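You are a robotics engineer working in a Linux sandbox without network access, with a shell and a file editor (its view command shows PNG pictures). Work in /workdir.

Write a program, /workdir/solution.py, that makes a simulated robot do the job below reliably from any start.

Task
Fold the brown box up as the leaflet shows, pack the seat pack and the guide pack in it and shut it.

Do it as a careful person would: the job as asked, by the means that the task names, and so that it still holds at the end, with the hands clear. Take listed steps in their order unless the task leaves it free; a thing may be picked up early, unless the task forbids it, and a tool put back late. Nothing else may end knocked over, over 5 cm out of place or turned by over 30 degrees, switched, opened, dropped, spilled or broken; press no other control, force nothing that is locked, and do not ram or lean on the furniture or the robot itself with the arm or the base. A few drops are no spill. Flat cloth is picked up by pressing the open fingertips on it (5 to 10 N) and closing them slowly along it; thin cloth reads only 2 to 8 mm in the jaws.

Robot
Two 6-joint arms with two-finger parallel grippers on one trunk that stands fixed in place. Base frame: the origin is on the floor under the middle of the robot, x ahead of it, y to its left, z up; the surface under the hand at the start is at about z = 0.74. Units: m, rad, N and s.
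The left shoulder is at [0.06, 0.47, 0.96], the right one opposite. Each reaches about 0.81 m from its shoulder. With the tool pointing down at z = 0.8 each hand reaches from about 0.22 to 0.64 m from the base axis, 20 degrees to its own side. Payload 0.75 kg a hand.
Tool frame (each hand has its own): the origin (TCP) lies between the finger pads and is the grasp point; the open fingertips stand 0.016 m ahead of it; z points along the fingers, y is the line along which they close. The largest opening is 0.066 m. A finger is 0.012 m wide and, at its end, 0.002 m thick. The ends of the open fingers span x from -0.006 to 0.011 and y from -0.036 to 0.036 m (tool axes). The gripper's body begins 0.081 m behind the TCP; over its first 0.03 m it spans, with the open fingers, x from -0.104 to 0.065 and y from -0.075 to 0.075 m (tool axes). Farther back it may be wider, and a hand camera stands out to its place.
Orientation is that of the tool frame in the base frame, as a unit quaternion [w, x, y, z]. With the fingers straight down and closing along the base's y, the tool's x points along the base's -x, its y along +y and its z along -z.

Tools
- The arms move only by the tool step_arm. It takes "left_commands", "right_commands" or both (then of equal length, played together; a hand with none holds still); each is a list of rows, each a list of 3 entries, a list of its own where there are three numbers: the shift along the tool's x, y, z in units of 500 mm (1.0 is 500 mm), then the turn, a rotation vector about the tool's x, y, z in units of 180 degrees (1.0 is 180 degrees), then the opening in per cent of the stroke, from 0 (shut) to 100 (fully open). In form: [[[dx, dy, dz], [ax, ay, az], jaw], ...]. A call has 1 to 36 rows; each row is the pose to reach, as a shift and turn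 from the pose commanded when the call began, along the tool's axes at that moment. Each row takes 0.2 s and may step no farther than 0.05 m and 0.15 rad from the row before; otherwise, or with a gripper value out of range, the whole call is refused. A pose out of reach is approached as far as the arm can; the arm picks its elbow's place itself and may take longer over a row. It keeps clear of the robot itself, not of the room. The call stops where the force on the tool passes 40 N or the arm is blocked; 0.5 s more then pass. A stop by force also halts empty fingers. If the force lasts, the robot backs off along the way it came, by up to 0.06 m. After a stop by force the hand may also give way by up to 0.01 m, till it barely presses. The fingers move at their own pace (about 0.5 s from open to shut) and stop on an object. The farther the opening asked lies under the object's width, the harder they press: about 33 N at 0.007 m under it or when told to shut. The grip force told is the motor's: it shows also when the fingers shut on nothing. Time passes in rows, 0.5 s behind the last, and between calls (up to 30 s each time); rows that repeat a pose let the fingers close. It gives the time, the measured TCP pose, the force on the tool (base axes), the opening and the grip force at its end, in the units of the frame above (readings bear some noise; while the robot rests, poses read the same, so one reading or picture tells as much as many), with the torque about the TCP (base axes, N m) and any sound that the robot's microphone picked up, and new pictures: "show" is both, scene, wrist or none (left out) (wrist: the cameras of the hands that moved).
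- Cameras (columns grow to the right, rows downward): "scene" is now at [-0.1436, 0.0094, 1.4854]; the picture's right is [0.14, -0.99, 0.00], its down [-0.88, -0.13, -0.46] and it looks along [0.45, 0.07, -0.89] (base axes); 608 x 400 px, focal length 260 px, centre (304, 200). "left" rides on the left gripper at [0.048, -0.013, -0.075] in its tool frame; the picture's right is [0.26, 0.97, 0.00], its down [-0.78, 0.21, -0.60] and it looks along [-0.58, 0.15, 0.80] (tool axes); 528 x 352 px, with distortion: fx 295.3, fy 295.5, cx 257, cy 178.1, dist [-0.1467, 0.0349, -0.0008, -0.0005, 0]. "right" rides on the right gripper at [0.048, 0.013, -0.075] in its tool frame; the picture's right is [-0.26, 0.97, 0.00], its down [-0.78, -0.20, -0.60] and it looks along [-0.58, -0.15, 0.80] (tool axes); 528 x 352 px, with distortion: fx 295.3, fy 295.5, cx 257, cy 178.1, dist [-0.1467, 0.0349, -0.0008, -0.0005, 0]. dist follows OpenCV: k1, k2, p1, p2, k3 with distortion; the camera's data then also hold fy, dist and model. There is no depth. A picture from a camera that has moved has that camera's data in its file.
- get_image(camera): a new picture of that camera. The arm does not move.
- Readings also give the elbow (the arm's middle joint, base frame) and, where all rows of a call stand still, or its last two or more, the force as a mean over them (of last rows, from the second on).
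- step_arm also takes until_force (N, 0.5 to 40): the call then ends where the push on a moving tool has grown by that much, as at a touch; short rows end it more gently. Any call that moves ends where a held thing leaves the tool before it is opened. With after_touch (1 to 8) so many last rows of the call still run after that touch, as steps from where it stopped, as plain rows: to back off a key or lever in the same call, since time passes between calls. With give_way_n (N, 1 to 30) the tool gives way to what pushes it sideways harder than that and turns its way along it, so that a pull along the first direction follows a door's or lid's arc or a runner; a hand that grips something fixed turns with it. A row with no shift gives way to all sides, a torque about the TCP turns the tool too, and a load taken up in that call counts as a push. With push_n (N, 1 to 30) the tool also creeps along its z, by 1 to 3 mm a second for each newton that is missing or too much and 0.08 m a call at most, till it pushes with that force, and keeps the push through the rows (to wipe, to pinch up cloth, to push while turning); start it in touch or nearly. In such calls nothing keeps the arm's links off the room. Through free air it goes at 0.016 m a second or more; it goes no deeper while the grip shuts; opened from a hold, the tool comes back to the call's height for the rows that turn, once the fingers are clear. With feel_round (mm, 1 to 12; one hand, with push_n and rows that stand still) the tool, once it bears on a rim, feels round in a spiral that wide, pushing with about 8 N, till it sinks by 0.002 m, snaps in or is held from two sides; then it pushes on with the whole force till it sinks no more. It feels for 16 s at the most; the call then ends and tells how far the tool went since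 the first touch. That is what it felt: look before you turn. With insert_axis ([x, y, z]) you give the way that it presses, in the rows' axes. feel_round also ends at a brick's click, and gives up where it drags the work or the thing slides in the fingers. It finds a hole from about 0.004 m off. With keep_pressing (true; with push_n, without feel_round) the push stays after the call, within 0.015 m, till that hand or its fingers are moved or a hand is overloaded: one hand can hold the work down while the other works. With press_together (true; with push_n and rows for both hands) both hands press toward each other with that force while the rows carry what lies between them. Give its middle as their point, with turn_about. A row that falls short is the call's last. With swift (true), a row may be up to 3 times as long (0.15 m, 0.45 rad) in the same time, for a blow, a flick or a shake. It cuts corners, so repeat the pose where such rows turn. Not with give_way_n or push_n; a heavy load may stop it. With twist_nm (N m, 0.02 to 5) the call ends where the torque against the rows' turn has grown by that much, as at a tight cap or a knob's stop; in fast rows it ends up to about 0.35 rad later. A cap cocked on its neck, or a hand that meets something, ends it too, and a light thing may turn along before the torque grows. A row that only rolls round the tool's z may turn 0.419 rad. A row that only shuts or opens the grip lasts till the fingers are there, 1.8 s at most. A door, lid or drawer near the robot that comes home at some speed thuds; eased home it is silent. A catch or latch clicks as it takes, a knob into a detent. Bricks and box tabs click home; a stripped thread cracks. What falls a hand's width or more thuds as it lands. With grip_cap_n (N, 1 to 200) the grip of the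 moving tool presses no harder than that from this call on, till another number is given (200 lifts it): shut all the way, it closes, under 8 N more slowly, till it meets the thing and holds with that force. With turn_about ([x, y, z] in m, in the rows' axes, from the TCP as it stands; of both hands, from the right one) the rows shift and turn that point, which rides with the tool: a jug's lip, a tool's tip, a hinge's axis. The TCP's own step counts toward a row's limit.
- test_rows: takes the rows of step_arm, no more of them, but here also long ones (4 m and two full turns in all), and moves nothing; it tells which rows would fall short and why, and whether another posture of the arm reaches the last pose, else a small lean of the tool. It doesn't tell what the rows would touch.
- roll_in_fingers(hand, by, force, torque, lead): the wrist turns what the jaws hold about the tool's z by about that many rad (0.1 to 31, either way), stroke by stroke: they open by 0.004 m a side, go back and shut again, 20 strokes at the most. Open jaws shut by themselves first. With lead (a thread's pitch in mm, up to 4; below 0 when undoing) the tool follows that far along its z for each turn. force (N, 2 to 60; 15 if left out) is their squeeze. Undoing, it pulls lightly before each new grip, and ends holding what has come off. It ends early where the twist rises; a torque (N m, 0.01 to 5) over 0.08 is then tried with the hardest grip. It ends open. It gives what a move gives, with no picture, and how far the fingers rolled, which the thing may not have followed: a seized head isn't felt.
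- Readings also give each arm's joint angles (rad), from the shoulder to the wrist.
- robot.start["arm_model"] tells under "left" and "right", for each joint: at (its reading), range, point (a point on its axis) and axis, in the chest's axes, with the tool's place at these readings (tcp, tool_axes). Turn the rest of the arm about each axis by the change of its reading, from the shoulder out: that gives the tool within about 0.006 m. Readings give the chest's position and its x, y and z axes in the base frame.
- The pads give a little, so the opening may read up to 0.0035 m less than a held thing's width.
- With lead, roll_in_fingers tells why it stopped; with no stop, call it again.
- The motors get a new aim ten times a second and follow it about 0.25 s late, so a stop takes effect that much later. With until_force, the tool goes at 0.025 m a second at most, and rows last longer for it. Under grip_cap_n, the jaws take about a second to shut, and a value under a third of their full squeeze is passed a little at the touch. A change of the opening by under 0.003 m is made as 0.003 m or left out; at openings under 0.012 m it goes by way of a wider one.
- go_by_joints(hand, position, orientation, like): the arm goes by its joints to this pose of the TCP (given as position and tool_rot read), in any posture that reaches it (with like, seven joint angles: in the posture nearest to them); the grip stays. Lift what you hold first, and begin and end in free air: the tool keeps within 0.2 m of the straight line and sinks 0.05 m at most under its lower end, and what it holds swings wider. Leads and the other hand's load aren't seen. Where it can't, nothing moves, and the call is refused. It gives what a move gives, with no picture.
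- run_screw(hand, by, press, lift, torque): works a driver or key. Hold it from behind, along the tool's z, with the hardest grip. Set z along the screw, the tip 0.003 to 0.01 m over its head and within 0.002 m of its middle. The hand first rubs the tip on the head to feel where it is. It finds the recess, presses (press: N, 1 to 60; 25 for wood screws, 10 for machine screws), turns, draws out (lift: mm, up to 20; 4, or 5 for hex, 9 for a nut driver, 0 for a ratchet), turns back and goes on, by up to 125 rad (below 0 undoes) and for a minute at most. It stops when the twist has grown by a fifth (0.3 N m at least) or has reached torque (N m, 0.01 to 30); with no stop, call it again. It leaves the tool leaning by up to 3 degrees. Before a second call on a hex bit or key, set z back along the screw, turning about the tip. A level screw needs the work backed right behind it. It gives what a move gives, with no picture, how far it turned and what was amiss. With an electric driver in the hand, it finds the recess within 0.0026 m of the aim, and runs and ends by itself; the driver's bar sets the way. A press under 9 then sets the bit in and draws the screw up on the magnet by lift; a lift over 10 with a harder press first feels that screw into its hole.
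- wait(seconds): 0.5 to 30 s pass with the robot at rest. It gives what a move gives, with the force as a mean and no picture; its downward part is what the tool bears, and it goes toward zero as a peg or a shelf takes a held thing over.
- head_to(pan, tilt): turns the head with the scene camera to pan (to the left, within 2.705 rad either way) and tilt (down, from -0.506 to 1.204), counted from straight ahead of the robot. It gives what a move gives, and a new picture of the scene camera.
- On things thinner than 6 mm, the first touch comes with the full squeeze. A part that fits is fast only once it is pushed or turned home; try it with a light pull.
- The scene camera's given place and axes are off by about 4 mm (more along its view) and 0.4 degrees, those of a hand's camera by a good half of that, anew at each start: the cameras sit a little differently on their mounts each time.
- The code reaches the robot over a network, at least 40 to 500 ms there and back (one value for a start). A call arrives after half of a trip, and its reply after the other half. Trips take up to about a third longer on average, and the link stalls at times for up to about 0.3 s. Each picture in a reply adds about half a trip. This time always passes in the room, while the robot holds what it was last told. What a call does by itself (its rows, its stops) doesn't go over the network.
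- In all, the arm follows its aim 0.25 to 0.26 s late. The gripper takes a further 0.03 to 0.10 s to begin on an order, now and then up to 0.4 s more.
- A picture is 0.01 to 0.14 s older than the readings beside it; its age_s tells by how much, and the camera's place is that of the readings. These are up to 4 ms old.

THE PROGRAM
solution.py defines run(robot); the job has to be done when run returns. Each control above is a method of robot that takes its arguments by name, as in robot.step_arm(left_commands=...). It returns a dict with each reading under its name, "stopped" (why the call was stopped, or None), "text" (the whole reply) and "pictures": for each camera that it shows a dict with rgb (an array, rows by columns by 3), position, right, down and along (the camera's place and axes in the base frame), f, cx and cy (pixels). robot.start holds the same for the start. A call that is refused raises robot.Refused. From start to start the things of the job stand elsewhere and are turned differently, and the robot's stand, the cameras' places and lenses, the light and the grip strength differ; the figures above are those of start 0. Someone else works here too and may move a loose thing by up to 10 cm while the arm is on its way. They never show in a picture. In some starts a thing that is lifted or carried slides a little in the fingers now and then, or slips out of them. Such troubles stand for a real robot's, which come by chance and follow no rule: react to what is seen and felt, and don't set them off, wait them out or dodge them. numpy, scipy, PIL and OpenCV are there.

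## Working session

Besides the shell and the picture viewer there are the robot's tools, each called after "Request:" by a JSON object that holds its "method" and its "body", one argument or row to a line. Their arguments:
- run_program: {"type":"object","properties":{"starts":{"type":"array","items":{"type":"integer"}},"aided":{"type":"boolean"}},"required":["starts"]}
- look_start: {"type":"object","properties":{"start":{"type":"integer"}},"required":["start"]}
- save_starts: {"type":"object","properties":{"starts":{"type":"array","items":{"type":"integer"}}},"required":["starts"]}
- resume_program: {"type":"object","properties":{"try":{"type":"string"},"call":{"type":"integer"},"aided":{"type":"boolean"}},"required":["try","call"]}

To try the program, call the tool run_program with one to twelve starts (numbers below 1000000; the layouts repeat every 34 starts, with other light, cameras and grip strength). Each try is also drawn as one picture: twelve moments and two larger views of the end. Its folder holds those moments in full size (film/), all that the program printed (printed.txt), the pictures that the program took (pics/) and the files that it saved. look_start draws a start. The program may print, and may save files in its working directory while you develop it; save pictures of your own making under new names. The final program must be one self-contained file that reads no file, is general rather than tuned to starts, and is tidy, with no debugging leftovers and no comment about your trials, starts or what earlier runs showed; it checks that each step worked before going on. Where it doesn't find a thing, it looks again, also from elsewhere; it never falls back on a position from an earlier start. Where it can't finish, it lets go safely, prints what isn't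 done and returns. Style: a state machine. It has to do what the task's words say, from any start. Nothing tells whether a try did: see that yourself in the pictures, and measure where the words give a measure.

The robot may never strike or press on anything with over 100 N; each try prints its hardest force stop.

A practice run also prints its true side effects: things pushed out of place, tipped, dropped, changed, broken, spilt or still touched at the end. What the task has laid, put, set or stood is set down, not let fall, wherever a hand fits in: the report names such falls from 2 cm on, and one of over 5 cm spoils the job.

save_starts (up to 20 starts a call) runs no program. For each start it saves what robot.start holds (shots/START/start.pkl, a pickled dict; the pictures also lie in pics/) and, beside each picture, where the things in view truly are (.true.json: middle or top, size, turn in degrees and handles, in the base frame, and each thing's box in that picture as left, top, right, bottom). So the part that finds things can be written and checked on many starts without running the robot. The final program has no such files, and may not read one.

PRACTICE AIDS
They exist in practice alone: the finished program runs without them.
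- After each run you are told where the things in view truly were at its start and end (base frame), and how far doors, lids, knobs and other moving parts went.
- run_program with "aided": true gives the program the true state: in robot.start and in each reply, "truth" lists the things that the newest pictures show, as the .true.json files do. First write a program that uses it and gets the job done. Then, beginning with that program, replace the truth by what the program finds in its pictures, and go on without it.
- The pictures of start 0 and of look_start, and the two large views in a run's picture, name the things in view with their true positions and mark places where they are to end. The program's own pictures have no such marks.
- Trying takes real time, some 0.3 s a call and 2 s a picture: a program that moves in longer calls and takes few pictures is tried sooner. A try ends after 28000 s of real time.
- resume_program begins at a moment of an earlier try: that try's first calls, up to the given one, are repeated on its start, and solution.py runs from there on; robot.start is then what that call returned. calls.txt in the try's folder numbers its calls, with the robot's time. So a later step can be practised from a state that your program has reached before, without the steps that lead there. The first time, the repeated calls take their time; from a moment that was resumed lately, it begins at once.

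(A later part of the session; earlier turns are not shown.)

```bash
cd /workdir && sed -n 1421,1747p solution.py
```

```text
        self.see(box, hand, shift=.02, turn=4, creases=ears)

    def crease(self, name, spot, grip, top, jaw, back, others):
        """Grip a panel by its faces, bend it far over, hold it there and bring it to where it will stay.
        The jaws' width tells that the panel has followed."""
        hand, box, rest = self.right, self.box, .59 * top

        def pose(angles):
            bent = box.but(angles)
            return bent.at(*spot, on=name), bent.frame(name)[0] @ grip
        self.grip(hand, box, lambda: pose({}), ON_CARD, jaw, back)
        box.shapes = [{name: angle} for angle in np.linspace(box[name], rest, 4)]
        hand.path().through(pose({name: angle, **others(angle)}) for angle in steps(box[name], top, 6.5)).stay(1).play()
        self.check_grip(hand, ON_CARD)
        self.rig.wait(10)
        bent = {name: top, **others(top)}
        end = box.but({name: rest})
        hand.path().through(pose({key: bent[key] + (end[key] - bent[key]) * k for key in bent})
                            for k in steps(0, 1, 7 / (top - rest))).play()
        self.check_grip(hand, ON_CARD)
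        self.release(hand, 32, max(back, .05))
        box.state[name], box.shapes = rest, [{}]

    def fold_ears(self):
        """The left hand holds the blank down while the right one bends the four ears in."""
        box = self.box
        self.slide((.378, -.19, -3))
        self.watch(self.right)
        self.press(self.left, self.on_floor(0, 151, 90, -37), 12)
        for edge, toward in (('front', 1), ('back', -1)):
            for end in (1, -1):
                name, side = edge + ' ear' + END[end], 'side' + END[end]
                if box[name] < 75:
                    self.crease(name, (end * 108.5, toward * 100), axes(-end * X, end * toward * Y), 146, 70, .035,
                                lambda angle: {side: min(84, box[side])})
                    self.sight.loosen(box, creases={name: 3, side: 3})
        self.lift(self.left)
        self.watch(self.left)
        return 'crease_front'

    def tip_over(self, hand, toward, angle, lean, seconds):
        """Tip the box by its side toward the front or the back, so that the table bends what lies there.
        The crease is pressed on the table, else the box would turn in the fingers."""
        box, grip = self.box, spin(Z, toward * lean) @ axes(X, toward * Y)
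        self.grip(hand, box, lambda: (box.at(-114, toward * 54, on='side-'), box.frame('side-')[0] @ grip), ON_CARD)
        box.shapes = [{'front' if toward > 0 else 'back': angle * share} for share in (0, .25, .5)]
        (p, R), pivot = hand.aim(), box.at(0, toward * 71.6)

        def row(tip):
            turn = spin(box.R @ X, -toward * tip)
            return pivot + turn @ (p - pivot), turn @ R, None, -Z * np.interp(tip, [5, 25], [0, 14])
        hand.path().through(row(tip) for tip in steps(0, angle, 4)).play(laden=True)
        self.rig.wait(seconds)
        hand.path().through(row(tip) for tip in steps(angle, 0, 5)).play(laden=True)
        self.release(hand)

    def crease_front(self):
        """Lift the front wall off the table, so that a finger gets under its edge."""
        box = self.box
        self.slide((.381, -.033, 0))
        self.watch(self.right)
        if box['front'] < 17:
            self.tip_over(self.left, 1, 55, 12, 4)
            self.survey(creases={'top': 1.5, 'inner': 1.5})
        if box['front'] < 14:
            raise Trouble('the front wall lies flat')
        return 'crease_inner'

    def crease_inner(self):
        """Bend the inner wall alone, with the front wall down on the table. Else the wall's top takes
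        most of the bend, and the tabs jam on the floor before they reach their slots."""
        hand, box = self.left, self.box

        def pose(front, inner):
            bent = box.but(dict(front=front, top=0, inner=inner))
            return bent.at(-25, 148, on='inner'), bent.frame('inner')[0] @ axes(-Y, -X)
        if box['top'] + box['inner'] < 45:
            front = box['front'] / 3
            inner = max(48 - front, box['inner'] + 2 * front)
            self.grip(hand, box, lambda: pose(front, inner), ON_CARD, jaw=55)
            box.shapes = [dict(front=20, top=3, inner=angle) for angle in (0, 20, 40, 60)]
            path = hand.path()
            for k in steps(0, 1, .07):
                path.add(*pose(front * max(1 - 4 * k, 0), inner + (BEND - inner) * k), force=-Z * min(20 * k, 5))
            path.stay(1).play()
            self.check_grip(hand, ON_CARD)
            self.rig.wait(2)
            hand.path().through(pose(*k) for k in steps([0, BEND], [18, 60], 6)).play()
            self.release(hand)
            self.survey(creases={'front': 5})
        if box['top'] + box['inner'] < 45:
            raise Trouble('the inner wall has sprung back')
        return 'roll_front'

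    def roll_front(self):
        """The outer finger pushes the front wall up, and the inner one curls the inner wall over and down."""
        hand, box = self.left, self.box
        self.press(self.right, self.on_floor(-20, -12, -90, -25), 16)

        def row(tip, lean, gap, lead, force):
            roll = np.interp(lean, [0, 30], [30, 0])
            v, w = tip - polar(-lean) * gap / 2 + polar(90 - lean) * 5.5 * sind(roll)
            return (box.at(-30, 71.6 + v, w), box.R @ spin(X, -lean) @ leaning(0, roll), opening(gap - lead),
                    box.R @ np.r_[0, force])

        def upright(angle, out=0):
            edge = 50 * polar(angle) + 1.5 * polar(angle - 90)
            tip = edge - np.interp(angle, [30, 70], [11, 19]) * polar(max(angle, 50))
            return row(np.maximum(tip + [out, 0], [0, 4]), np.interp(angle, [55, 90], [40, 58]), 64, 0,
                       polar(angle + 90) * np.interp(angle, [first + 5, 90], [0, 4]))

        def curl(lean, gap, height, lead, inward, down):
            return row([1.5, height], lean, gap, lead, [-inward, -down])
        first = min(box['front'], 66) - 5
        path, _ = self.approach(hand, box, lambda: upright(first, 8)[:2], 100, .06, grip_cap_n=200)
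        box.shapes = SPRUNG + [LATCHED]
        path.to(*upright(first, 8)[:3], step=.01).through(upright(first, out) for out in (4, 0))
        path.through(upright(angle) for angle in steps(first, 90, 4)).play()
        for part in (CURL[:4], CURL[3:]):
            path = hand.path().through(curl(*k) for pair in zip(part, part[1:]) for k in np.linspace(*pair, 6)[1:])
            path.stay(1).play()
            if hand.pose()[0][2] - path.p[2] > .013:
                raise Trouble('the fingers do not get down the front wall')
        self.check_grip(hand, (7, 15))
        box.state.update(front=90, top=56, inner=118)
        return 'latch_front'

    def latch_front(self):
        """One hand keeps the double wall together and draws it down, while the other presses
        on its top till the tabs click."""
        holder, presser, box = self.left, self.right, self.box
        holder.path().to(*holder.pose(), 0, -Z * 5).stay(3).play(grip_cap_n=7)
        self.lift(presser, .02)
        R = box.R @ spin(Y, 6) @ spin(X, 25) @ leaning(-65, 0)
        presser.path().to(box.at(55, -15, 70), R, 0).to(box.at(55, 60, 70)).play(grip_cap_n=10)
        box.shapes = [{}]
        try:
            self.see(box, presser, shift=.004, turn=2, creases={'front': 1, 'top': 6, 'inner': 8})
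        finally:
            box.shapes = SPRUNG[1:] + [LATCHED]
        p, push, clicks = box.at(55, 66.5, 47.5), box.R @ [0, .25, -1], self.rig.clicks
        lead = presser.track([(p + Z * .005, R)] * 6, chunk=2) * [1, 1, 0]
        presser.path().to(p + lead).stay(1).play()
        presser.path().to(force=push * 12).stay(3).to(force=push * 18).stay(3).play()
        for force in range(24, 32):
            if self.rig.clicks == clicks:
                presser.path().to(force=push * force).stay(1).play()
                holder.path().to(*holder.pose(), force=-Z * (force - 10)).stay(4).play(grip_cap_n=5)
        self.rig.wait(5)
        presser.path().to(force=push * 10).play()
        holder.path().to(*holder.pose()).play()
        self.release(holder, 50)
        presser.path().to(*presser.pose()).by(Z * .02, step=.007).to(box.at(55, -40, 100)).play()
        self.survey()
        if box['front'] < 80 or not self.rig.clicks:
            raise Trouble('the front wall has not latched')
        box.state.update(LATCHED)
        self.sight.loosen(box, creases=dict.fromkeys(ROLL, 1))
        return 'seat_front'

    def seat_front(self):
        """Press the wall's top flat, which takes the tabs to the bottom of their slots."""
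        hand, box = self.left, self.box
        for u in (10, -10):
            self.press(hand, lambda: (box.at(u, 67, 45.5), box.R @ leaning(-90, -8)), 32)
            self.rig.wait(15)
            self.lift(hand, .04)
        self.watch(hand)
        return 'crease_back'

    def crease_back(self):
        """Raise the back wall, and the lid with it."""
        box = self.box
        if box['back'] < 25:
            self.slide((.382, -.05, 2), 1.5)
            self.tip_over(self.right, -1, 70, 26, 15)
            self.survey(creases={'lid': 4})
        if box['back'] < 20:
            raise Trouble('the back wall lies flat')
        return 'fold_lid'

    def fold_lid(self):
        """The lid's wings and flap, with the box turned so that the right hand gets round each
        between the robot and the leaflet's stand. The flap is bent less: by springing back
        against the front wall it keeps the lid shut."""
        box = self.box
        self.clamp(self.left, -30, 30)
        for end, place, raised in ((-1, (.37, -.09, 16), 45), (1, (.363, -.09, -20), 60)):
            name = 'wing' + END[end]
            if box[name] < 80:
                self.steer(self.left, place)
                self.crease(name, (end * 103, -219), spin(Z, end * 24) @ axes(Y, -X), 146, 45, .095,
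                            lambda angle: {'back': np.interp(angle, [0, 40], [box['back'], raised])})
                self.check_crease(name, 76)
        if box['flap'] < 68:
            self.steer(self.left, (.375, -.11, 0))
            self.crease('flap', (0, -267), axes(Y, -X), 134, 45, .05,
                        lambda angle: {'back': np.interp(angle, [0, 144], [box['back'], 14])})
            box.state['back'] = 28
            self.check_crease('flap', 68)
        self.steer(self.left, PACKING)
        self.release(self.left, 50)
        return 'pack'

    def check_crease(self, name, least):
        self.watch(self.right)
        self.see(self.box, *self.hands, creases={name: 8, 'back': 7, 'lid': 3})
        if self.box[name] < least:
            raise Trouble('the %s has sprung back' % name)

    def pack(self):
        """A pack that has slipped is taken up again wherever it lies, even in the box."""
        box = self.box
        for item, u in zip(self.packs, (-31, 31)):
            def goal():
                return item.placed(*box.at(u, -4)[:2], box['yaw'] + 90).but(item.resting(TABLE + CARD))
            if item not in self.stowed or not self.packed(item, u):
                self.watch(self.left)
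                self.see(box, self.left, shift=.004, turn=2)
                self.confirm(item)
                if item.R[2, 2] < cosd(15):
                    self.set_aside(item, .06)
                self.carry(item, goal, .059)
                self.stowed.add(item)
                self.watch(self.left)
                self.sight.fit(item, [self.rig.look(camera) for camera in (SCENE, LEFT)])
            if not self.packed(item, u):
                raise Trouble('the %s does not lie in its place' % item.name)
        return 'shut'

    def packed(self, item, u):
        """Whether a pack lies in its half of the box, clear of where the wings and the flap go."""
        across, along, _ = (self.box.local(item.corners()) * [np.sign(u), 1, 1]).T
        return -3 < across.min() and across.max() < 70 and -65 < along.min() and along.max() < 50

    def on_lid(self, wall, angle, radius=115):
        """The pose of fingertips that push on the lid."""
        bent = self.box.but({'back': wall, 'lid': angle})
        R = bent.R @ leaning(90, 90 - np.interp(wall + angle, [20, 60, 90, 180], [22, 15, 15, 55]))
        return bent.at(0, -114.5 - radius, -1.5 - 5.5 * abs(bent.frame('lid')[0][:, 2] @ R[:, 0]), 'lid'), R

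    def shut(self):
        """Press the lid home and keep it there until its creases have given."""
        hand, box = self.right, self.box
        if box['back'] + box['lid'] < 160:
            self.tuck()
        else:
            self.approach(hand, box, lambda: self.on_lid(90, 78), 100)[0].to(*self.on_lid(90, 78)).play()
        box.shapes = [dict(back=wall, lid=angle) for wall, angle in ((87, 94), (86, 88), (85, 74), (52, 55))]
        hand.path().through(self.on_lid(90, angle) for angle in steps(78, 93, 1.5)).to(force=-Z * 4).stay(2).play()
        if self.left.pose()[0][2] < TABLE + .05:
            self.left.path().by(box.R @ Y * .02, step=.005).back(.05).play()
        for _ in range(3):
            self.rig.wait(30)
        hand.path().to(*hand.pose()).by(Z * .012, step=.002).by(Z * .06, step=.01).play()
        self.rig.wait(5)
        self.survey(creases={'flap': 5})
        if box['back'] + box['lid'] < 175.5:
            raise Trouble('the lid is not shut')
        return 'done'

    def tuck(self):
        """The right hand swings the lid over; the left holds the box and then pushes the flap in."""
        front, back, box = self.left, self.right, self.box
        self.press(front, lambda: (box.at(0, 63.5, 51), box.R @ leaning(90, -45)), 12)
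        height = max(box.local(front.pose()[0])[2] + 3.5, 53)
        wall, angle = box['back'], np.clip(box['lid'], 0, 60)
        path, p = self.approach(back, box, lambda: self.on_lid(wall - 5, angle, 125), 100)
        box.shapes = [dict(back=wall, lid=angle), dict(back=52, lid=max(angle, 25)), dict(back=52, lid=max(angle, 45))]
        path.to(p)
        path.through(self.on_lid(k, angle, np.interp(k, [wall, wall + 30], [125, 115])) for k in steps(wall, 90, 4.5))
        path.through(self.on_lid(90, k) for k in steps(angle, 62, 3)).play()
        if norm(back.pose()[0] - path.p) > .012:
            back.path().through(self.on_lid(90, k) for k in steps(50, angle, 6)).play()
            raise Trouble('the wings do not go in')
        front.path().to(*front.pose()).to(box.at(0, 82, height), step=.005).play()
        lead = back.track([self.on_lid(90, k) for k in (64, 66, 68, 70, 71, 72)], chunk=2)
        front.track([(box.at(0, v, height), front.aim()[1]) for v in (76, 71, 66, 62, 60, 60)], chunk=2)
        back.track([self.on_lid(90, k) for k in (73.5, 75, 76.5, 78)], lead, chunk=4)
        if back.pose()[0][2] - self.on_lid(90, 78)[0][2] > .005:
            raise Trouble('the flap does not go in')
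        front.path().to(box.at(0, 82, height), step=.008).to(box.at(0, 82, 30)).to(box.at(0, 78, 30)).play()

    def recover(self):
        """Let go and take stock. The failed state then starts afresh from what is seen."""
        self.let_go()
        if self.pending != 'calibrate':
            with contextlib.suppress(Trouble):
                self.survey(shift=.02, turn=5)
        else:
            self.sight.known.discard(self.box)
        if self.pending in ('clear_table', 'pack'):
            for item in self.packs:
                self.upset(item)
        if self.pending in BEFORE_LATCH or self.pending in AFTER_LATCH and self.box['front'] < 70:
            self.pending = 'crease_front'
        return 'look'

    def let_go(self):
        """Open both hands and draw them clear."""
        for hand in self.hands:
            if hand.pose()[0][2] < .92:
                with contextlib.suppress(Trouble):
                    self.release(hand, max(hand.jaw, 50))
                with contextlib.suppress(Trouble):
                    self.lift(hand, max(.92 - hand.pose()[0][2], .02))

    def run(self, state='look'):
        self.pending, failures, done = 'calibrate', collections.Counter(), set()
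        while state != 'done':
            if state not in ('look', 'recover'):
                self.pending = state
            try:
                last, state = state, getattr(self, state)()
                done.add(last)
            except (Trouble, ValueError, cv2.error) as trouble:
                print('%s: %s' % (state, trouble))
                failures[state] += 1
                if failures[state] > RETRIES:
                    self.let_go()
                    print('Not done: %s.' % ', '.join(text for name, text in STEPS.items() if name not in done))
                    return
                state = 'recover'


def run(robot):
    Job(robot).run()
```

Request:
{"method": "run_program", "body": {
  "starts": [236,237,238,239,274,241,242,243,244,245]
}}

```text
start 236: the program ran to its end; ended at 1081 s after 405 calls; force stops 1, the hardest at 40 N; side effects: none; picture: runs/095_start236/film.png
truly, at the start (base frame, m): brown box middle [0.475, -0.171, 0.741], turned 165.0 degrees; seat pack middle [0.342, 0.245, 0.752], turned -62.0 degrees; brown box inside top [0.474, -0.173, 0.743], turned 165.0 degrees; guide pack middle [0.431, 0.158, 0.75], turned 98.0 degrees; brown box right back ear middle [0.351, -0.233, 0.741], turned to 0.0 degrees (shut 90.0, open 0.0); brown box right side middle [0.375, -0.144, 0.741], turned to 0.0 degrees (shut 90.0, open 0.0); brown box back wall middle [0.45, -0.261, 0.741], turned to -0.0 degrees (shut 90.0, open 0.0); brown box right lid wing middle [0.336, -0.324, 0.741], turned to 0.0 degrees (shut 90.0, open 0.0); brown box lid middle [0.427, -0.346, 0.741], turned to 0.0 degrees (shut 90.0, open 0.0); brown box right front ear middle [0.401, -0.052, 0.741], turned to -0.0 degrees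 (shut 90.0, open 0.0); brown box front wall middle [0.499, -0.081, 0.741], turned to -0.0 degrees (shut 90.0, open 0.0); brown box left back ear middle [0.549, -0.288, 0.741], turned to 0.0 degrees (shut 90.0, open 0.0); brown box inner wall middle [0.513, -0.034, 0.741], turned to 0.0 degrees (shut 90.0, open 0.0); brown box wall top middle [0.506, -0.057, 0.741], turned to -0.0 degrees (shut 90.0, open 0.0); brown box left side middle [0.574, -0.199, 0.741], turned to 0.0 degrees (shut 90.0, open 0.0); brown box lid flap middle [0.405, -0.427, 0.741], turned to 0.0 degrees (shut 90.0, open 0.0)
truly, at the end (base frame, m): brown box inside top [0.363, 0.031, 0.743], turned -179.0 degrees; brown box wall top middle [0.362, 0.101, 0.784], turned to 90.8 degrees (shut 90.0, open 0.0); brown box front wall middle [0.362, 0.104, 0.763], turned to 89.3 degrees (shut 90.0, open 0.0); brown box back wall middle [0.365, -0.039, 0.763], turned to 89.7 degrees (shut 90.0, open 0.0); brown box inner wall middle [0.362, 0.097, 0.763], turned to 88.3 degrees (shut 90.0, open 0.0); brown box lid middle [0.364, 0.027, 0.781], turned to 93.2 degrees (shut 90.0, open 0.0); brown box right side middle [0.282, 0.031, 0.763], turned to 89.5 degrees (shut 90.0, open 0.0); brown box left side middle [0.445, 0.034, 0.763], turned to 89.5 degrees (shut 90.0, open 0.0)
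truly, parts that move: brown box right back ear turns from 90 (shut) to 0 (open) degrees: 0 at the start, -12.3 to 146 on the way, 89.7 at the end; brown box right side turns from 90 (shut) to 0 (open) degrees: 0 at the start, 0 to 140.3 on the way, 89.5 at the end; brown box back wall turns from 90 (shut) to 0 (open) degrees: -0 at the start, -0.9 to 90.6 on the way, 89.7 at the end; brown box right lid wing turns from 90 (shut) to 0 (open) degrees: 0 at the start, -0.9 to 143.6 on the way, 87.5 at the end; brown box lid turns from 90 (shut) to 0 (open) degrees: 0 at the start, -3.3 to 93.7 on the way, 93.2 at the end; brown box right front ear turns from 90 (shut) to 0 (open) degrees: -0 at the start, -12.3 to 145.9 on the way, 89.5 at the end; brown box front wall turns from 90 (shut) to 0 (open) degrees: -0 at the start, -5.8 to 90.6 on the way, 89.3 at the end; brown box left back ear turns from 90 (shut) to 0 (open) degrees: 0 at the start, -18 to 146.1 on the way, 89.5 at the end

start 237: the program ran to its end; ended at 1133 s after 413 calls; force stops 1, the hardest at 40 N; side effects: none; picture: runs/095_start237/film.png
truly, at the start (base frame, m): brown box middle [0.445, -0.096, 0.741], turned -157.0 degrees; seat pack middle [0.414, 0.231, 0.752], turned -55.0 degrees; brown box inside top [0.446, -0.097, 0.743], turned -157.0 degrees; guide pack middle [0.514, 0.193, 0.75], turned 177.0 degrees; brown box right side middle [0.35, -0.136, 0.741], turned to 0.0 degrees (shut 90.0, open 0.0); brown box right front ear middle [0.313, -0.048, 0.741], turned to -0.0 degrees (shut 90.0, open 0.0); brown box front wall middle [0.409, -0.01, 0.741], turned to -0.0 degrees (shut 90.0, open 0.0); brown box right back ear middle [0.386, -0.221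, 0.741], turned to 0.0 degrees (shut 90.0, open 0.0); brown box wall top middle [0.4, 0.013, 0.741], turned to -0.0 degrees (shut 90.0, open 0.0); brown box inner wall middle [0.39, 0.036, 0.741], turned to 0.0 degrees (shut 90.0, open 0.0); brown box back wall middle [0.481, -0.182, 0.741], turned to -0.0 degrees (shut 90.0, open 0.0); brown box left side middle [0.54, -0.056, 0.741], turned to 0.0 degrees (shut 90.0, open 0.0); brown box right lid wing middle [0.43, -0.301, 0.741], turned to 0.0 degrees (shut 90.0, open 0.0); brown box left front ear middle [0.503, 0.032, 0.741], turned to -0.0 degrees (shut 90.0, open 0.0); brown box lid middle [0.515, -0.263, 0.741], turned to 0.0 degrees (shut 90.0, open 0.0); brown box left back ear middle [0.576, -0.141, 0.741], turned to 0.0 degrees (shut 90.0, open 0.0)
truly, at the end (base frame, m): brown box inside top [0.367, 0.027, 0.743], turned 179.0 degrees; brown box wall top middle [0.368, 0.097, 0.784], turned to 90.8 degrees (shut 90.0, open 0.0); brown box front wall middle [0.368, 0.1, 0.763], turned to 89.3 degrees (shut 90.0, open 0.0); brown box back wall middle [0.366, -0.044, 0.763], turned to 89.7 degrees (shut 90.0, open 0.0); brown box inner wall middle [0.368, 0.093, 0.763], turned to 88.3 degrees (shut 90.0, open 0.0); brown box lid middle [0.367, 0.023, 0.782], turned to 92.7 degrees (shut 90.0, open 0.0); brown box right side middle [0.286, 0.029, 0.763], turned to 89.5 degrees (shut 90.0, open 0.0); brown box left side middle [0.449, 0.027, 0.763], turned to 89.4 degrees (shut 90.0, open 0.0); leaflet middle [0.73, -0.133, 0.873], turned -80.0 degrees
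truly, parts that move: brown box right side turns from 90 (shut) to 0 (open) degrees: 0 at the start, 0 to 143.3 on the way, 89.5 at the end; brown box right front ear turns from 90 (shut) to 0 (open) degrees: -0 at the start, -20.7 to 145.7 on the way, 89.5 at the end; brown box front wall turns from 90 (shut) to 0 (open) degrees: -0 at the start, -3 to 90.7 on the way, 89.3 at the end; brown box right back ear turns from 90 (shut) to 0 (open) degrees: 0 at the start, -20.7 to 146.2 on the way, 86.7 at the end; brown box wall top turns from 90 (shut) to 0 (open) degrees: -0 at the start, -0.1 to 94.9 on the way, 90.8 at the end; brown box inner wall turns from 90 (shut) to 0 (open) degrees: 0 at the start, 0 to 121.6 on the way, 88.3 at the end; brown box back wall turns from 90 (shut) to 0 (open) degrees: -0 at the start, -1 to 90.6 on the way, 89.7 at the end; brown box left side turns from 90 (shut) to 0 (open) degrees: 0 at the start, 0 to 142.6 on the way, 89.4 at the end

start 238: the program ran to its end; ended at 1087 s after 437 calls; force stops 2, the hardest at 40 N; side effects: none; picture: runs/095_start238/film.png
truly, at the start (base frame, m): brown box middle [0.401, -0.208, 0.741], turned 135.0 degrees; seat pack middle [0.349, 0.057, 0.752], turned -95.0 degrees; brown box inside top [0.4, -0.209, 0.743], turned 135.0 degrees; guide pack middle [0.487, 0.136, 0.75], turned -49.0 degrees; brown box back wall middle [0.335, -0.274, 0.741], turned to -0.0 degrees (shut 90.0, open 0.0); brown box right back ear middle [0.263, -0.201, 0.741], turned to 0.0 degrees (shut 90.0, open 0.0); brown box right side middle [0.329, -0.135, 0.741], turned to 0.0 degrees (shut 90.0, open 0.0); brown box right front ear middle [0.396, -0.068, 0.741], turned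 to -0.0 degrees (shut 90.0, open 0.0); brown box lid middle [0.273, -0.336, 0.741], turned to 0.0 degrees (shut 90.0, open 0.0); brown box left back ear middle [0.409, -0.346, 0.741], turned to 0.0 degrees (shut 90.0, open 0.0); brown box right lid wing middle [0.205, -0.272, 0.741], turned to 0.0 degrees (shut 90.0, open 0.0); brown box left side middle [0.474, -0.281, 0.741], turned to 0.0 degrees (shut 90.0, open 0.0); brown box front wall middle [0.467, -0.142, 0.741], turned to -0.0 degrees (shut 90.0, open 0.0); brown box left lid wing middle [0.337, -0.404, 0.741], turned to 0.0 degrees (shut 90.0, open 0.0); brown box wall top middle [0.485, -0.124, 0.741], turned to -0.0 degrees (shut 90.0, open 0.0); brown box lid flap middle [0.214, -0.395, 0.741], turned to 0.0 degrees (shut 90.0, open 0.0)
truly, at the end (base frame, m): brown box inside top [0.366, 0.028, 0.743], turned -180.0 degrees; brown box wall top middle [0.366, 0.098, 0.785], turned to 89.6 degrees (shut 90.0, open 0.0); brown box front wall middle [0.366, 0.101, 0.763], turned to 89.3 degrees (shut 90.0, open 0.0); brown box back wall middle [0.366, -0.042, 0.763], turned to 90.4 degrees (shut 90.0, open 0.0); brown box inner wall middle [0.366, 0.094, 0.763], turned to 89.5 degrees (shut 90.0, open 0.0); brown box lid middle [0.366, 0.025, 0.781], turned to 92.4 degrees (shut 90.0, open 0.0); brown box right side middle [0.284, 0.029, 0.763], turned to 89.5 degrees (shut 90.0, open 0.0); brown box left side middle [0.447, 0.03, 0.763], turned to 89.4 degrees (shut 90.0, open 0.0); leaflet middle [0.712, -0.148, 0.873], turned -84.0 degrees
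truly, parts that move: brown box back wall turns from 90 (shut) to 0 (open) degrees: -0 at the start, -1.3 to 90.6 on the way, 90.4 at the end; brown box right back ear turns from 90 (shut) to 0 (open) degrees: 0 at the start, -1.1 to 146.5 on the way, 92.2 at the end; brown box right side turns from 90 (shut) to 0 (open) degrees: 0 at the start, 0 to 141.4 on the way, 89.5 at the end; brown box right front ear turns from 90 (shut) to 0 (open) degrees: -0 at the start, -14.7 to 145.9 on the way, 89.5 at the end; brown box lid turns from 90 (shut) to 0 (open) degrees: 0 at the start, -2.5 to 92.6 on the way, 92.4 at the end; brown box left back ear turns from 90 (shut) to 0 (open) degrees: 0 at the start, -21.7 to 145.8 on the way, 86.5 at the end; brown box right lid wing turns from 90 (shut) to 0 (open) degrees: 0 at the start, -0.4 to 144.2 on the way, 87.5 at the end; brown box left side turns from 90 (shut) to 0 (open) degrees: 0 at the start, 0 to 143.7 on the way, 89.4 at the end

start 239: the program ran to its end; ended at 1119 s after 439 calls; force stops 1, the hardest at 40 N; side effects: none; picture: runs/095_start239/film.png
truly, at the start (base frame, m): brown box middle [0.374, -0.203, 0.741], turned 160.0 degrees; seat pack middle [0.329, 0.154, 0.752], turned 145.0 degrees; brown box inside top [0.374, -0.205, 0.743], turned 160.0 degrees; guide pack middle [0.454, 0.147, 0.75], turned 72.0 degrees; brown box back wall middle [0.343, -0.291, 0.741], turned to -0.0 degrees (shut 90.0, open 0.0); brown box left side middle [0.472, -0.238, 0.741], turned to 0.0 degrees (shut 90.0, open 0.0); brown box left back ear middle [0.44, -0.325, 0.741], turned to 0.0 degrees (shut 90.0, open 0.0); brown box front wall middle [0.406, -0.115, 0.741],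 turned to -0.0 degrees (shut 90.0, open 0.0); brown box right side middle [0.277, -0.169, 0.741], turned to 0.0 degrees (shut 90.0, open 0.0); brown box left front ear middle [0.503, -0.148, 0.741], turned to -0.0 degrees (shut 90.0, open 0.0); brown box wall top middle [0.414, -0.092, 0.741], turned to -0.0 degrees (shut 90.0, open 0.0); brown box right back ear middle [0.246, -0.256, 0.741], turned to 0.0 degrees (shut 90.0, open 0.0); brown box lid middle [0.314, -0.374, 0.741], turned to 0.0 degrees (shut 90.0, open 0.0); brown box inner wall middle [0.422, -0.069, 0.741], turned to 0.0 degrees (shut 90.0, open 0.0); brown box right front ear middle [0.309, -0.079, 0.741], turned to -0.0 degrees (shut 90.0, open 0.0); brown box left lid wing middle [0.401, -0.408, 0.741], turned to 0.0 degrees (shut 90.0, open 0.0)
truly, at the end (base frame, m): brown box inside top [0.371, 0.03, 0.743], turned -180.0 degrees; brown box wall top middle [0.37, 0.1, 0.785], turned to 89.8 degrees (shut 90.0, open 0.0); brown box front wall middle [0.37, 0.103, 0.763], turned to 89.3 degrees (shut 90.0, open 0.0); brown box back wall middle [0.371, -0.04, 0.763], turned to 90.4 degrees (shut 90.0, open 0.0); brown box inner wall middle [0.37, 0.096, 0.763], turned to 89.2 degrees (shut 90.0, open 0.0); brown box lid middle [0.371, 0.027, 0.781], turned to 92.4 degrees (shut 90.0, open 0.0); brown box right side middle [0.289, 0.031, 0.763], turned to 89.5 degrees (shut 90.0, open 0.0); brown box left side middle [0.452, 0.032, 0.763], turned to 89.5 degrees (shut 90.0, open 0.0); leaflet middle [0.69, -0.135, 0.873], turned -105.0 degrees
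truly, parts that move: brown box back wall turns from 90 (shut) to 0 (open) degrees: -0 at the start, -1 to 90.6 on the way, 90.4 at the end; brown box left side turns from 90 (shut) to 0 (open) degrees: 0 at the start, 0 to 142.4 on the way, 89.5 at the end; brown box left back ear turns from 90 (shut) to 0 (open) degrees: 0 at the start, -18.2 to 146.4 on the way, 86.6 at the end; brown box front wall turns from 90 (shut) to 0 (open) degrees: -0 at the start, -4.2 to 90.7 on the way, 89.3 at the end; brown box right side turns from 90 (shut) to 0 (open) degrees: 0 at the start, 0 to 142.4 on the way, 89.5 at the end; brown box left front ear turns from 90 (shut) to 0 (open) degrees: -0 at the start, -18.2 to 144.5 on the way, 89.6 at the end; brown box wall top turns from 90 (shut) to 0 (open) degrees: -0 at the start, -0.1 to 94.1 on the way, 89.8 at the end; brown box right back ear turns from 90 (shut) to 0 (open) degrees: 0 at the start, -7.1 to 146 on the way, 89.8 at the end
pack: the guide pack is not where it was

start 274: the program ran to its end; ended at 1256 s after 432 calls; force stops 1, the hardest at 40 N; side effects: none; picture: runs/095_start274/film.png
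truly, at the start (base frame, m): brown box middle [0.449, -0.182, 0.741], turned -137.0 degrees; seat pack middle [0.362, 0.152, 0.752], turned 99.0 degrees; brown box inside top [0.451, -0.184, 0.743], turned -137.0 degrees; guide pack middle [0.477, 0.201, 0.75], turned -59.0 degrees; brown box right front ear middle [0.309, -0.183, 0.741], turned to -0.0 degrees (shut 90.0, open 0.0); brown box wall top middle [0.369, -0.096, 0.741], turned to -0.0 degrees (shut 90.0, open 0.0); brown box front wall middle [0.386, -0.114, 0.741], turned to -0.0 degrees (shut 90.0, open 0.0); brown box inner wall middle [0.352, -0.078, 0.741], turned to 0.0 degrees (shut 90.0, open 0.0); brown box right side middle [0.374, -0.253, 0.741], turned to 0.0 degrees (shut 90.0, open 0.0); brown box left front ear middle [0.46, -0.042, 0.741], turned to -0.0 degrees (shut 90.0, open 0.0); brown box right back ear middle [0.438, -0.32, 0.741], turned to 0.0 degrees (shut 90.0, open 0.0); brown box left side middle [0.525, -0.112, 0.741], turned to 0.0 degrees (shut 90.0, open 0.0); brown box back wall middle [0.513, -0.25, 0.741], turned to -0.0 degrees (shut 90.0, open 0.0); brown box left back ear middle [0.588, -0.18, 0.741], turned to 0.0 degrees (shut 90.0, open 0.0); brown box right lid wing middle [0.507, -0.38, 0.741], turned to 0.0 degrees (shut 90.0, open 0.0); brown box lid middle [0.573, -0.315, 0.741], turned to 0.0 degrees (shut 90.0, open 0.0)
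truly, at the end (base frame, m): brown box inside top [0.369, 0.028, 0.743], turned 180.0 degrees; brown box wall top middle [0.369, 0.098, 0.785], turned to 90.0 degrees (shut 90.0, open 0.0); brown box front wall middle [0.369, 0.102, 0.763], turned to 89.3 degrees (shut 90.0, open 0.0); brown box back wall middle [0.368, -0.041, 0.763], turned to 90.6 degrees (shut 90.0, open 0.0); brown box inner wall middle [0.369, 0.095, 0.763], turned to 89.0 degrees (shut 90.0, open 0.0); brown box lid middle [0.369, 0.025, 0.781], turned to 92.3 degrees (shut 90.0, open 0.0); brown box right side middle [0.287, 0.03, 0.763], turned to 89.5 degrees (shut 90.0, open 0.0); brown box left side middle [0.45, 0.029, 0.763], turned to 89.5 degrees (shut 90.0, open 0.0); leaflet middle [0.745, -0.137, 0.873], turned -74.0 degrees
truly, parts that move: brown box right front ear turns from 90 (shut) to 0 (open) degrees: -0 at the start, -22 to 145.9 on the way, 89.5 at the end; brown box wall top turns from 90 (shut) to 0 (open) degrees: -0 at the start, -0.1 to 94.4 on the way, 90 at the end; brown box front wall turns from 90 (shut) to 0 (open) degrees: -0 at the start, -1.8 to 90.6 on the way, 89.3 at the end; brown box inner wall turns from 90 (shut) to 0 (open) degrees: 0 at the start, 0 to 121.2 on the way, 89 at the end; brown box right side turns from 90 (shut) to 0 (open) degrees: 0 at the start, 0 to 143.8 on the way, 89.5 at the end; brown box left front ear turns from 90 (shut) to 0 (open) degrees: -0 at the start, -19.7 to 145.6 on the way, 89.6 at the end; brown box right back ear turns from 90 (shut) to 0 (open) degrees: 0 at the start, -21.9 to 147.1 on the way, 92.1 at the end; brown box left side turns from 90 (shut) to 0 (open) degrees: 0 at the start, 0 to 142.9 on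 the way, 89.5 at the end

start 241: the program ran to its end; ended at 1029 s after 400 calls; force stops 1, the hardest at 40 N; side effects: none; picture: runs/095_start241/film.png
truly, at the start (base frame, m): brown box middle [0.443, -0.014, 0.741], turned 176.0 degrees; seat pack middle [0.349, 0.261, 0.752], turned 51.0 degrees; brown box inside top [0.443, -0.016, 0.743], turned 176.0 degrees; guide pack middle [0.518, 0.207, 0.75], turned 54.0 degrees; brown box right back ear middle [0.334, -0.1, 0.741], turned to 0.0 degrees (shut 90.0, open 0.0); brown box right side middle [0.34, -0.007, 0.741], turned to 0.0 degrees (shut 90.0, open 0.0); brown box back wall middle [0.437, -0.108, 0.741], turned to -0.0 degrees (shut 90.0, open 0.0); brown box right lid wing middle [0.337, -0.192, 0.741], turned to 0.0 degrees (shut 90.0, open 0.0); brown box lid middle [0.43, -0.195, 0.741], turned to 0.0 degrees (shut 90.0, open 0.0); brown box right front ear middle [0.347, 0.088, 0.741], turned to -0.0 degrees (shut 90.0, open 0.0); brown box front wall middle [0.449, 0.079, 0.741], turned to -0.0 degrees (shut 90.0, open 0.0); brown box left back ear middle [0.539, -0.114, 0.741], turned to 0.0 degrees (shut 90.0, open 0.0); brown box lid flap middle [0.425, -0.279, 0.741], turned to 0.0 degrees (shut 90.0, open 0.0); brown box left side middle [0.546, -0.022, 0.741], turned to 0.0 degrees (shut 90.0, open 0.0); brown box left lid wing middle [0.523, -0.204, 0.741], turned to 0.0 degrees (shut 90.0, open 0.0); brown box wall top middle [0.451, 0.103, 0.741], turned to -0.0 degrees (shut 90.0, open 0.0)
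truly, at the end (base frame, m): brown box inside top [0.37, 0.032, 0.743], turned -180.0 degrees; brown box wall top middle [0.369, 0.102, 0.784], turned to 90.8 degrees (shut 90.0, open 0.0); brown box front wall middle [0.369, 0.106, 0.763], turned to 89.3 degrees (shut 90.0, open 0.0); brown box back wall middle [0.37, -0.038, 0.763], turned to 89.5 degrees (shut 90.0, open 0.0); brown box inner wall middle [0.369, 0.098, 0.763], turned to 88.3 degrees (shut 90.0, open 0.0); brown box lid middle [0.37, 0.028, 0.782], turned to 92.8 degrees (shut 90.0, open 0.0); brown box right lid wing middle [0.292, 0.03, 0.766], turned to 87.5 degrees (shut 90.0, open 0.0); brown box right side middle [0.288, 0.033, 0.763], turned to 89.5 degrees (shut 90.0, open 0.0); brown box left side middle [0.451, 0.034, 0.763], turned to 89.4 degrees (shut 90.0, open 0.0); leaflet middle [0.736, -0.153, 0.873], turned -100.0 degrees
truly, parts that move: brown box right back ear turns from 90 (shut) to 0 (open) degrees: 0 at the start, -7.3 to 146 on the way, 89.5 at the end; brown box right side turns from 90 (shut) to 0 (open) degrees: 0 at the start, 0 to 142.9 on the way, 89.5 at the end; brown box back wall turns from 90 (shut) to 0 (open) degrees: -0 at the start, -1 to 90.6 on the way, 89.5 at the end; brown box right lid wing turns from 90 (shut) to 0 (open) degrees: 0 at the start, 0 to 144.7 on the way, 87.5 at the end; brown box lid turns from 90 (shut) to 0 (open) degrees: 0 at the start, -1.3 to 92.8 on the way, 92.8 at the end; brown box right front ear turns from 90 (shut) to 0 (open) degrees: -0 at the start, -19.6 to 146.5 on the way, 89.5 at the end; brown box front wall turns from 90 (shut) to 0 (open) degrees: -0 at the start, -3 to 90.7 on the way, 89.3 at the end;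 brown box left back ear turns from 90 (shut) to 0 (open) degrees: 0 at the start, -19.8 to 147.1 on the way, 89.5 at the end

start 242: the program ran to its end; ended at 1102 s after 405 calls; force stops 2, the hardest at 40 N; side effects: none; picture: runs/095_start242/film.png
truly, at the start (base frame, m): brown box middle [0.433, -0.099, 0.741], turned 179.0 degrees; seat pack middle [0.3, 0.23, 0.752], turned 161.0 degrees; brown box inside top [0.433, -0.101, 0.743], turned 179.0 degrees; guide pack middle [0.477, 0.254, 0.75], turned 167.0 degrees; brown box inner wall middle [0.435, 0.043, 0.741], turned to 0.0 degrees (shut 90.0, open 0.0); brown box wall top middle [0.435, 0.019, 0.741], turned to -0.0 degrees (shut 90.0, open 0.0); brown box right front ear middle [0.331, -0.003, 0.741], turned to -0.0 degrees (shut 90.0, open 0.0); brown box front wall middle [0.434, -0.006, 0.741], turned to -0.0 degrees (shut 90.0, open 0.0); brown box right side middle [0.33, -0.098, 0.741], turned to 0.0 degrees (shut 90.0, open 0.0); brown box left front ear middle [0.537, -0.006, 0.741], turned to -0.0 degrees (shut 90.0, open 0.0); brown box right back ear middle [0.328, -0.19, 0.741], turned to 0.0 degrees (shut 90.0, open 0.0); brown box back wall middle [0.431, -0.193, 0.741], turned to -0.0 degrees (shut 90.0, open 0.0); leaflet middle [0.682, 0.006, 0.873], turned -80.0 degrees; brown box right lid wing middle [0.337, -0.282, 0.741], turned to 0.0 degrees (shut 90.0, open 0.0); brown box left side middle [0.536, -0.101, 0.741], turned to 0.0 degrees (shut 90.0, open 0.0); brown box lid middle [0.43, -0.281, 0.741], turned to 0.0 degrees (shut 90.0, open 0.0)
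truly, at the end (base frame, m): brown box wall top middle [0.366, 0.103, 0.785], turned to 90.2 degrees (shut 90.0, open 0.0); brown box back wall middle [0.365, -0.038, 0.763], turned to 87.8 degrees (shut 90.0, open 0.0); brown box front wall middle [0.366, 0.106, 0.763], turned to 89.3 degrees (shut 90.0, open 0.0); brown box inner wall middle [0.366, 0.099, 0.763], turned to 88.8 degrees (shut 90.0, open 0.0); brown box lid flap middle [0.366, 0.095, 0.767], turned to 87.5 degrees (shut 90.0, open 0.0); brown box lid middle [0.366, 0.027, 0.785], turned to 92.1 degrees (shut 90.0, open 0.0); brown box right lid wing middle [0.288, 0.031, 0.768], turned to 87.4 degrees (shut 90.0, open 0.0); brown box right side middle [0.284, 0.034, 0.763], turned to 89.4 degrees (shut 90.0, open 0.0); brown box left side middle [0.448, 0.034, 0.763], turned to 89.4 degrees (shut 90.0, open 0.0)
truly, parts that move: brown box inner wall turns from 90 (shut) to 0 (open) degrees: 0 at the start, 0 to 121.8 on the way, 88.8 at the end; brown box wall top turns from 90 (shut) to 0 (open) degrees: -0 at the start, -0.1 to 94.3 on the way, 90.2 at the end; brown box right front ear turns from 90 (shut) to 0 (open) degrees: -0 at the start, -14.5 to 145.6 on the way, 89.5 at the end; brown box front wall turns from 90 (shut) to 0 (open) degrees: -0 at the start, -5.6 to 90.7 on the way, 89.3 at the end; brown box right side turns from 90 (shut) to 0 (open) degrees: 0 at the start, 0 to 141.3 on the way, 89.4 at the end; brown box left front ear turns from 90 (shut) to 0 (open) degrees: -0 at the start, -20.1 to 146 on the way, 89.5 at the end; brown box right back ear turns from 90 (shut) to 0 (open) degrees: 0 at the start, -14.4 to 146.7 on the way, 89.4 at the end; brown box back wall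 turns from 90 (shut) to 0 (open) degrees: -0 at the start, -1.2 to 90.6 on the way, 87.8 at the end

start 243: the program ran to its end; ended at 1375 s after 495 calls; force stops 1, the hardest at 40 N; side effects: none; picture: runs/095_start243/film.png
truly, at the start (base frame, m): brown box middle [0.421, -0.208, 0.741], turned -165.0 degrees; seat pack middle [0.367, 0.179, 0.752], turned -103.0 degrees; brown box inside top [0.421, -0.21, 0.743], turned -165.0 degrees; guide pack middle [0.537, 0.199, 0.75], turned -17.0 degrees; brown box back wall middle [0.444, -0.298, 0.741], turned to -0.0 degrees (shut 90.0, open 0.0); brown box right back ear middle [0.345, -0.324, 0.741], turned to 0.0 degrees (shut 90.0, open 0.0); brown box lid middle [0.467, -0.383, 0.741], turned to 0.0 degrees (shut 90.0, open 0.0); brown box right side middle [0.321, -0.234, 0.741], turned to 0.0 degrees (shut 90.0, open 0.0); brown box left back ear middle [0.544, -0.272, 0.741], turned to 0.0 degrees (shut 90.0, open 0.0); brown box right lid wing middle [0.377, -0.41, 0.741], turned to 0.0 degrees (shut 90.0, open 0.0); brown box left side middle [0.521, -0.182, 0.741], turned to 0.0 degrees (shut 90.0, open 0.0); brown box left lid wing middle [0.557, -0.362, 0.741], turned to 0.0 degrees (shut 90.0, open 0.0); brown box front wall middle [0.397, -0.118, 0.741], turned to -0.0 degrees (shut 90.0, open 0.0); brown box lid flap middle [0.488, -0.464, 0.741], turned to 0.0 degrees (shut 90.0, open 0.0); brown box right front ear middle [0.297, -0.142, 0.741], turned to -0.0 degrees (shut 90.0, open 0.0); brown box wall top middle [0.391, -0.094, 0.741], turned to -0.0 degrees (shut 90.0, open 0.0)
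truly, at the end (base frame, m): brown box wall top middle [0.368, 0.1, 0.785], turned to 87.6 degrees (shut 90.0, open 0.0); brown box back wall middle [0.369, -0.041, 0.763], turned to 87.7 degrees (shut 90.0, open 0.0); brown box front wall middle [0.368, 0.103, 0.763], turned to 89.3 degrees (shut 90.0, open 0.0); brown box inner wall middle [0.368, 0.096, 0.764], turned to 91.5 degrees (shut 90.0, open 0.0); brown box lid flap middle [0.368, 0.092, 0.768], turned to 87.4 degrees (shut 90.0, open 0.0); brown box lid middle [0.369, 0.025, 0.785], turned to 92.2 degrees (shut 90.0, open 0.0); brown box right lid wing middle [0.291, 0.027, 0.768], turned to 87.4 degrees (shut 90.0, open 0.0); brown box right side middle [0.287, 0.03, 0.763], turned to 89.6 degrees (shut 90.0, open 0.0); brown box left side middle [0.45, 0.032, 0.763], turned to 89.5 degrees (shut 90.0, open 0.0); leaflet middle [0.747, -0.167, 0.873], turned -90.0 degrees
truly, parts that move: brown box back wall turns from 90 (shut) to 0 (open) degrees: -0 at the start, -0.9 to 90.7 on the way, 87.7 at the end; brown box right back ear turns from 90 (shut) to 0 (open) degrees: 0 at the start, -1.6 to 146.3 on the way, 89.4 at the end; brown box lid turns from 90 (shut) to 0 (open) degrees: 0 at the start, -3.4 to 92.4 on the way, 92.2 at the end; brown box right side turns from 90 (shut) to 0 (open) degrees: 0 at the start, 0 to 134.4 on the way, 89.6 at the end; brown box left back ear turns from 90 (shut) to 0 (open) degrees: 0 at the start, -12 to 147.1 on the way, 86.7 at the end; brown box right lid wing turns from 90 (shut) to 0 (open) degrees: 0 at the start, 0 to 145.4 on the way, 87.4 at the end; brown box left side turns from 90 (shut) to 0 (open) degrees: 0 at the start, 0 to 140.1 on the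 way, 89.5 at the end; brown box left lid wing turns from 90 (shut) to 0 (open) degrees: 0 at the start, -0.3 to 144.5 on the way, 87.4 at the end
crease_front: a pose is out of reach
crease_front: the brown box is not where it was
roll_front: the fingers do not get down the front wall
crease_back: a pose is out of reach

start 244: the program ran to its end; ended at 1092 s after 417 calls; force stops 3, the hardest at 40 N; side effects: none; picture: runs/095_start244/film.png
truly, at the start (base frame, m): brown box middle [0.425, -0.033, 0.741], turned -150.0 degrees; seat pack middle [0.401, 0.2, 0.752], turned -104.0 degrees; brown box inside top [0.426, -0.034, 0.743], turned -150.0 degrees; guide pack middle [0.525, 0.198, 0.75], turned -83.0 degrees; brown box inner wall middle [0.353, 0.09, 0.741], turned to 0.0 degrees (shut 90.0, open 0.0); brown box wall top middle [0.366, 0.069, 0.741], turned to -0.0 degrees (shut 90.0, open 0.0); brown box left front ear middle [0.466, 0.102, 0.741], turned to -0.0 degrees (shut 90.0, open 0.0); brown box front wall middle [0.378, 0.048, 0.741], turned to -0.0 degrees (shut 90.0, open 0.0); brown box right side middle [0.336, -0.085, 0.741], turned to 0.0 degrees (shut 90.0, open 0.0); brown box right front ear middle [0.288, -0.003, 0.741], turned to -0.0 degrees (shut 90.0, open 0.0); brown box right back ear middle [0.384, -0.165, 0.741], turned to 0.0 degrees (shut 90.0, open 0.0); brown box left side middle [0.514, 0.02, 0.741], turned to 0.0 degrees (shut 90.0, open 0.0); brown box back wall middle [0.473, -0.113, 0.741], turned to -0.0 degrees (shut 90.0, open 0.0); brown box right lid wing middle [0.438, -0.239, 0.741], turned to 0.0 degrees (shut 90.0, open 0.0); brown box lid middle [0.517, -0.189, 0.741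], turned to 0.0 degrees (shut 90.0, open 0.0); brown box left back ear middle [0.561, -0.06, 0.741], turned to 0.0 degrees (shut 90.0, open 0.0)
truly, at the end (base frame, m): brown box inside top [0.367, 0.026, 0.743], turned 179.0 degrees; brown box wall top middle [0.368, 0.097, 0.784], turned to 90.8 degrees (shut 90.0, open 0.0); brown box front wall middle [0.368, 0.1, 0.763], turned to 89.3 degrees (shut 90.0, open 0.0); brown box back wall middle [0.366, -0.043, 0.763], turned to 90.0 degrees (shut 90.0, open 0.0); brown box inner wall middle [0.368, 0.093, 0.763], turned to 88.2 degrees (shut 90.0, open 0.0); brown box lid middle [0.367, 0.023, 0.781], turned to 92.9 degrees (shut 90.0, open 0.0); brown box right side middle [0.285, 0.029, 0.763], turned to 89.5 degrees (shut 90.0, open 0.0); brown box left side middle [0.449, 0.027, 0.763], turned to 89.4 degrees (shut 90.0, open 0.0)
truly, parts that move: brown box inner wall turns from 90 (shut) to 0 (open) degrees: 0 at the start, 0 to 121.4 on the way, 88.2 at the end; brown box wall top turns from 90 (shut) to 0 (open) degrees: -0 at the start, -0.1 to 94.9 on the way, 90.8 at the end; brown box left front ear turns from 90 (shut) to 0 (open) degrees: -0 at the start, -13.8 to 146.4 on the way, 89.6 at the end; brown box front wall turns from 90 (shut) to 0 (open) degrees: -0 at the start, -4.3 to 90.6 on the way, 89.3 at the end; brown box right side turns from 90 (shut) to 0 (open) degrees: 0 at the start, 0 to 142.9 on the way, 89.5 at the end; brown box right front ear turns from 90 (shut) to 0 (open) degrees: -0 at the start, -19.7 to 146 on the way, 89.5 at the end; brown box right back ear turns from 90 (shut) to 0 (open) degrees: 0 at the start, -7.4 to 146.2 on the way, 90.3 at the end; brown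 box left side turns from 90 (shut) to 0 (open) degrees: 0 at the start, 0 to 140.9 on the way, 89.4 at the end

start 245: the program ran to its end; ended at 1042 s after 411 calls; force stops 0; side effects: none; picture: runs/095_start245/film.png
truly, at the start (base frame, m): brown box middle [0.513, -0.123, 0.741], turned -169.0 degrees; seat pack middle [0.326, 0.078, 0.752], turned -121.0 degrees; brown box inside top [0.514, -0.124, 0.743], turned -169.0 degrees; guide pack middle [0.505, 0.135, 0.75], turned 63.0 degrees; brown box inner wall middle [0.487, 0.018, 0.741], turned to 0.0 degrees (shut 90.0, open 0.0); brown box wall top middle [0.491, -0.007, 0.741], turned to -0.0 degrees (shut 90.0, open 0.0); brown box right front ear middle [0.394, -0.048, 0.741], turned to -0.0 degrees (shut 90.0, open 0.0); brown box front wall middle [0.496, -0.031, 0.741], turned to -0.0 degrees (shut 90.0, open 0.0); brown box right side middle [0.412, -0.142, 0.741], turned to 0.0 degrees (shut 90.0, open 0.0); brown box left front ear middle [0.597, -0.01, 0.741], turned to -0.0 degrees (shut 90.0, open 0.0); brown box right back ear middle [0.429, -0.233, 0.741], turned to 0.0 degrees (shut 90.0, open 0.0); brown box right lid wing middle [0.456, -0.321, 0.741], turned to 0.0 degrees (shut 90.0, open 0.0); brown box back wall middle [0.531, -0.214, 0.741], turned to -0.0 degrees (shut 90.0, open 0.0); brown box left side middle [0.615, -0.104, 0.741], turned to 0.0 degrees (shut 90.0, open 0.0)
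truly, at the end (base frame, m): brown box inside top [0.37, 0.028, 0.743], turned 179.0 degrees; brown box wall top middle [0.371, 0.098, 0.785], turned to 89.8 degrees (shut 90.0, open 0.0); brown box back wall middle [0.369, -0.042, 0.763], turned to 90.5 degrees (shut 90.0, open 0.0); brown box front wall middle [0.371, 0.101, 0.763], turned to 89.3 degrees (shut 90.0, open 0.0); brown box inner wall middle [0.371, 0.094, 0.763], turned to 89.2 degrees (shut 90.0, open 0.0); brown box lid middle [0.37, 0.025, 0.781], turned to 92.3 degrees (shut 90.0, open 0.0); brown box right side middle [0.288, 0.031, 0.763], turned to 89.5 degrees (shut 90.0, open 0.0); brown box left side middle [0.452, 0.028, 0.763], turned to 89.4 degrees (shut 90.0, open 0.0)
truly, parts that move: brown box inner wall turns from 90 (shut) to 0 (open) degrees: 0 at the start, 0 to 121.8 on the way, 89.2 at the end; brown box wall top turns from 90 (shut) to 0 (open) degrees: -0 at the start, -0.1 to 94.3 on the way, 89.8 at the end; brown box right front ear turns from 90 (shut) to 0 (open) degrees: -0 at the start, -17.7 to 145.6 on the way, 89.5 at the end; brown box front wall turns from 90 (shut) to 0 (open) degrees: -0 at the start, -3.3 to 90.6 on the way, 89.3 at the end; brown box right side turns from 90 (shut) to 0 (open) degrees: 0 at the start, 0 to 142.2 on the way, 89.5 at the end; brown box left front ear turns from 90 (shut) to 0 (open) degrees: -0 at the start, -20.2 to 146.2 on the way, 89.5 at the end; brown box right back ear turns from 90 (shut) to 0 (open) degrees: 0 at the start, -6.3 to 146.3 on the way, 89.9 at the end; brown box right lid wing turns from 90 (shut) to 0 (open) degrees: 0 at the start, -0.5 to 144.2 on the way, 87.5 at the end
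```

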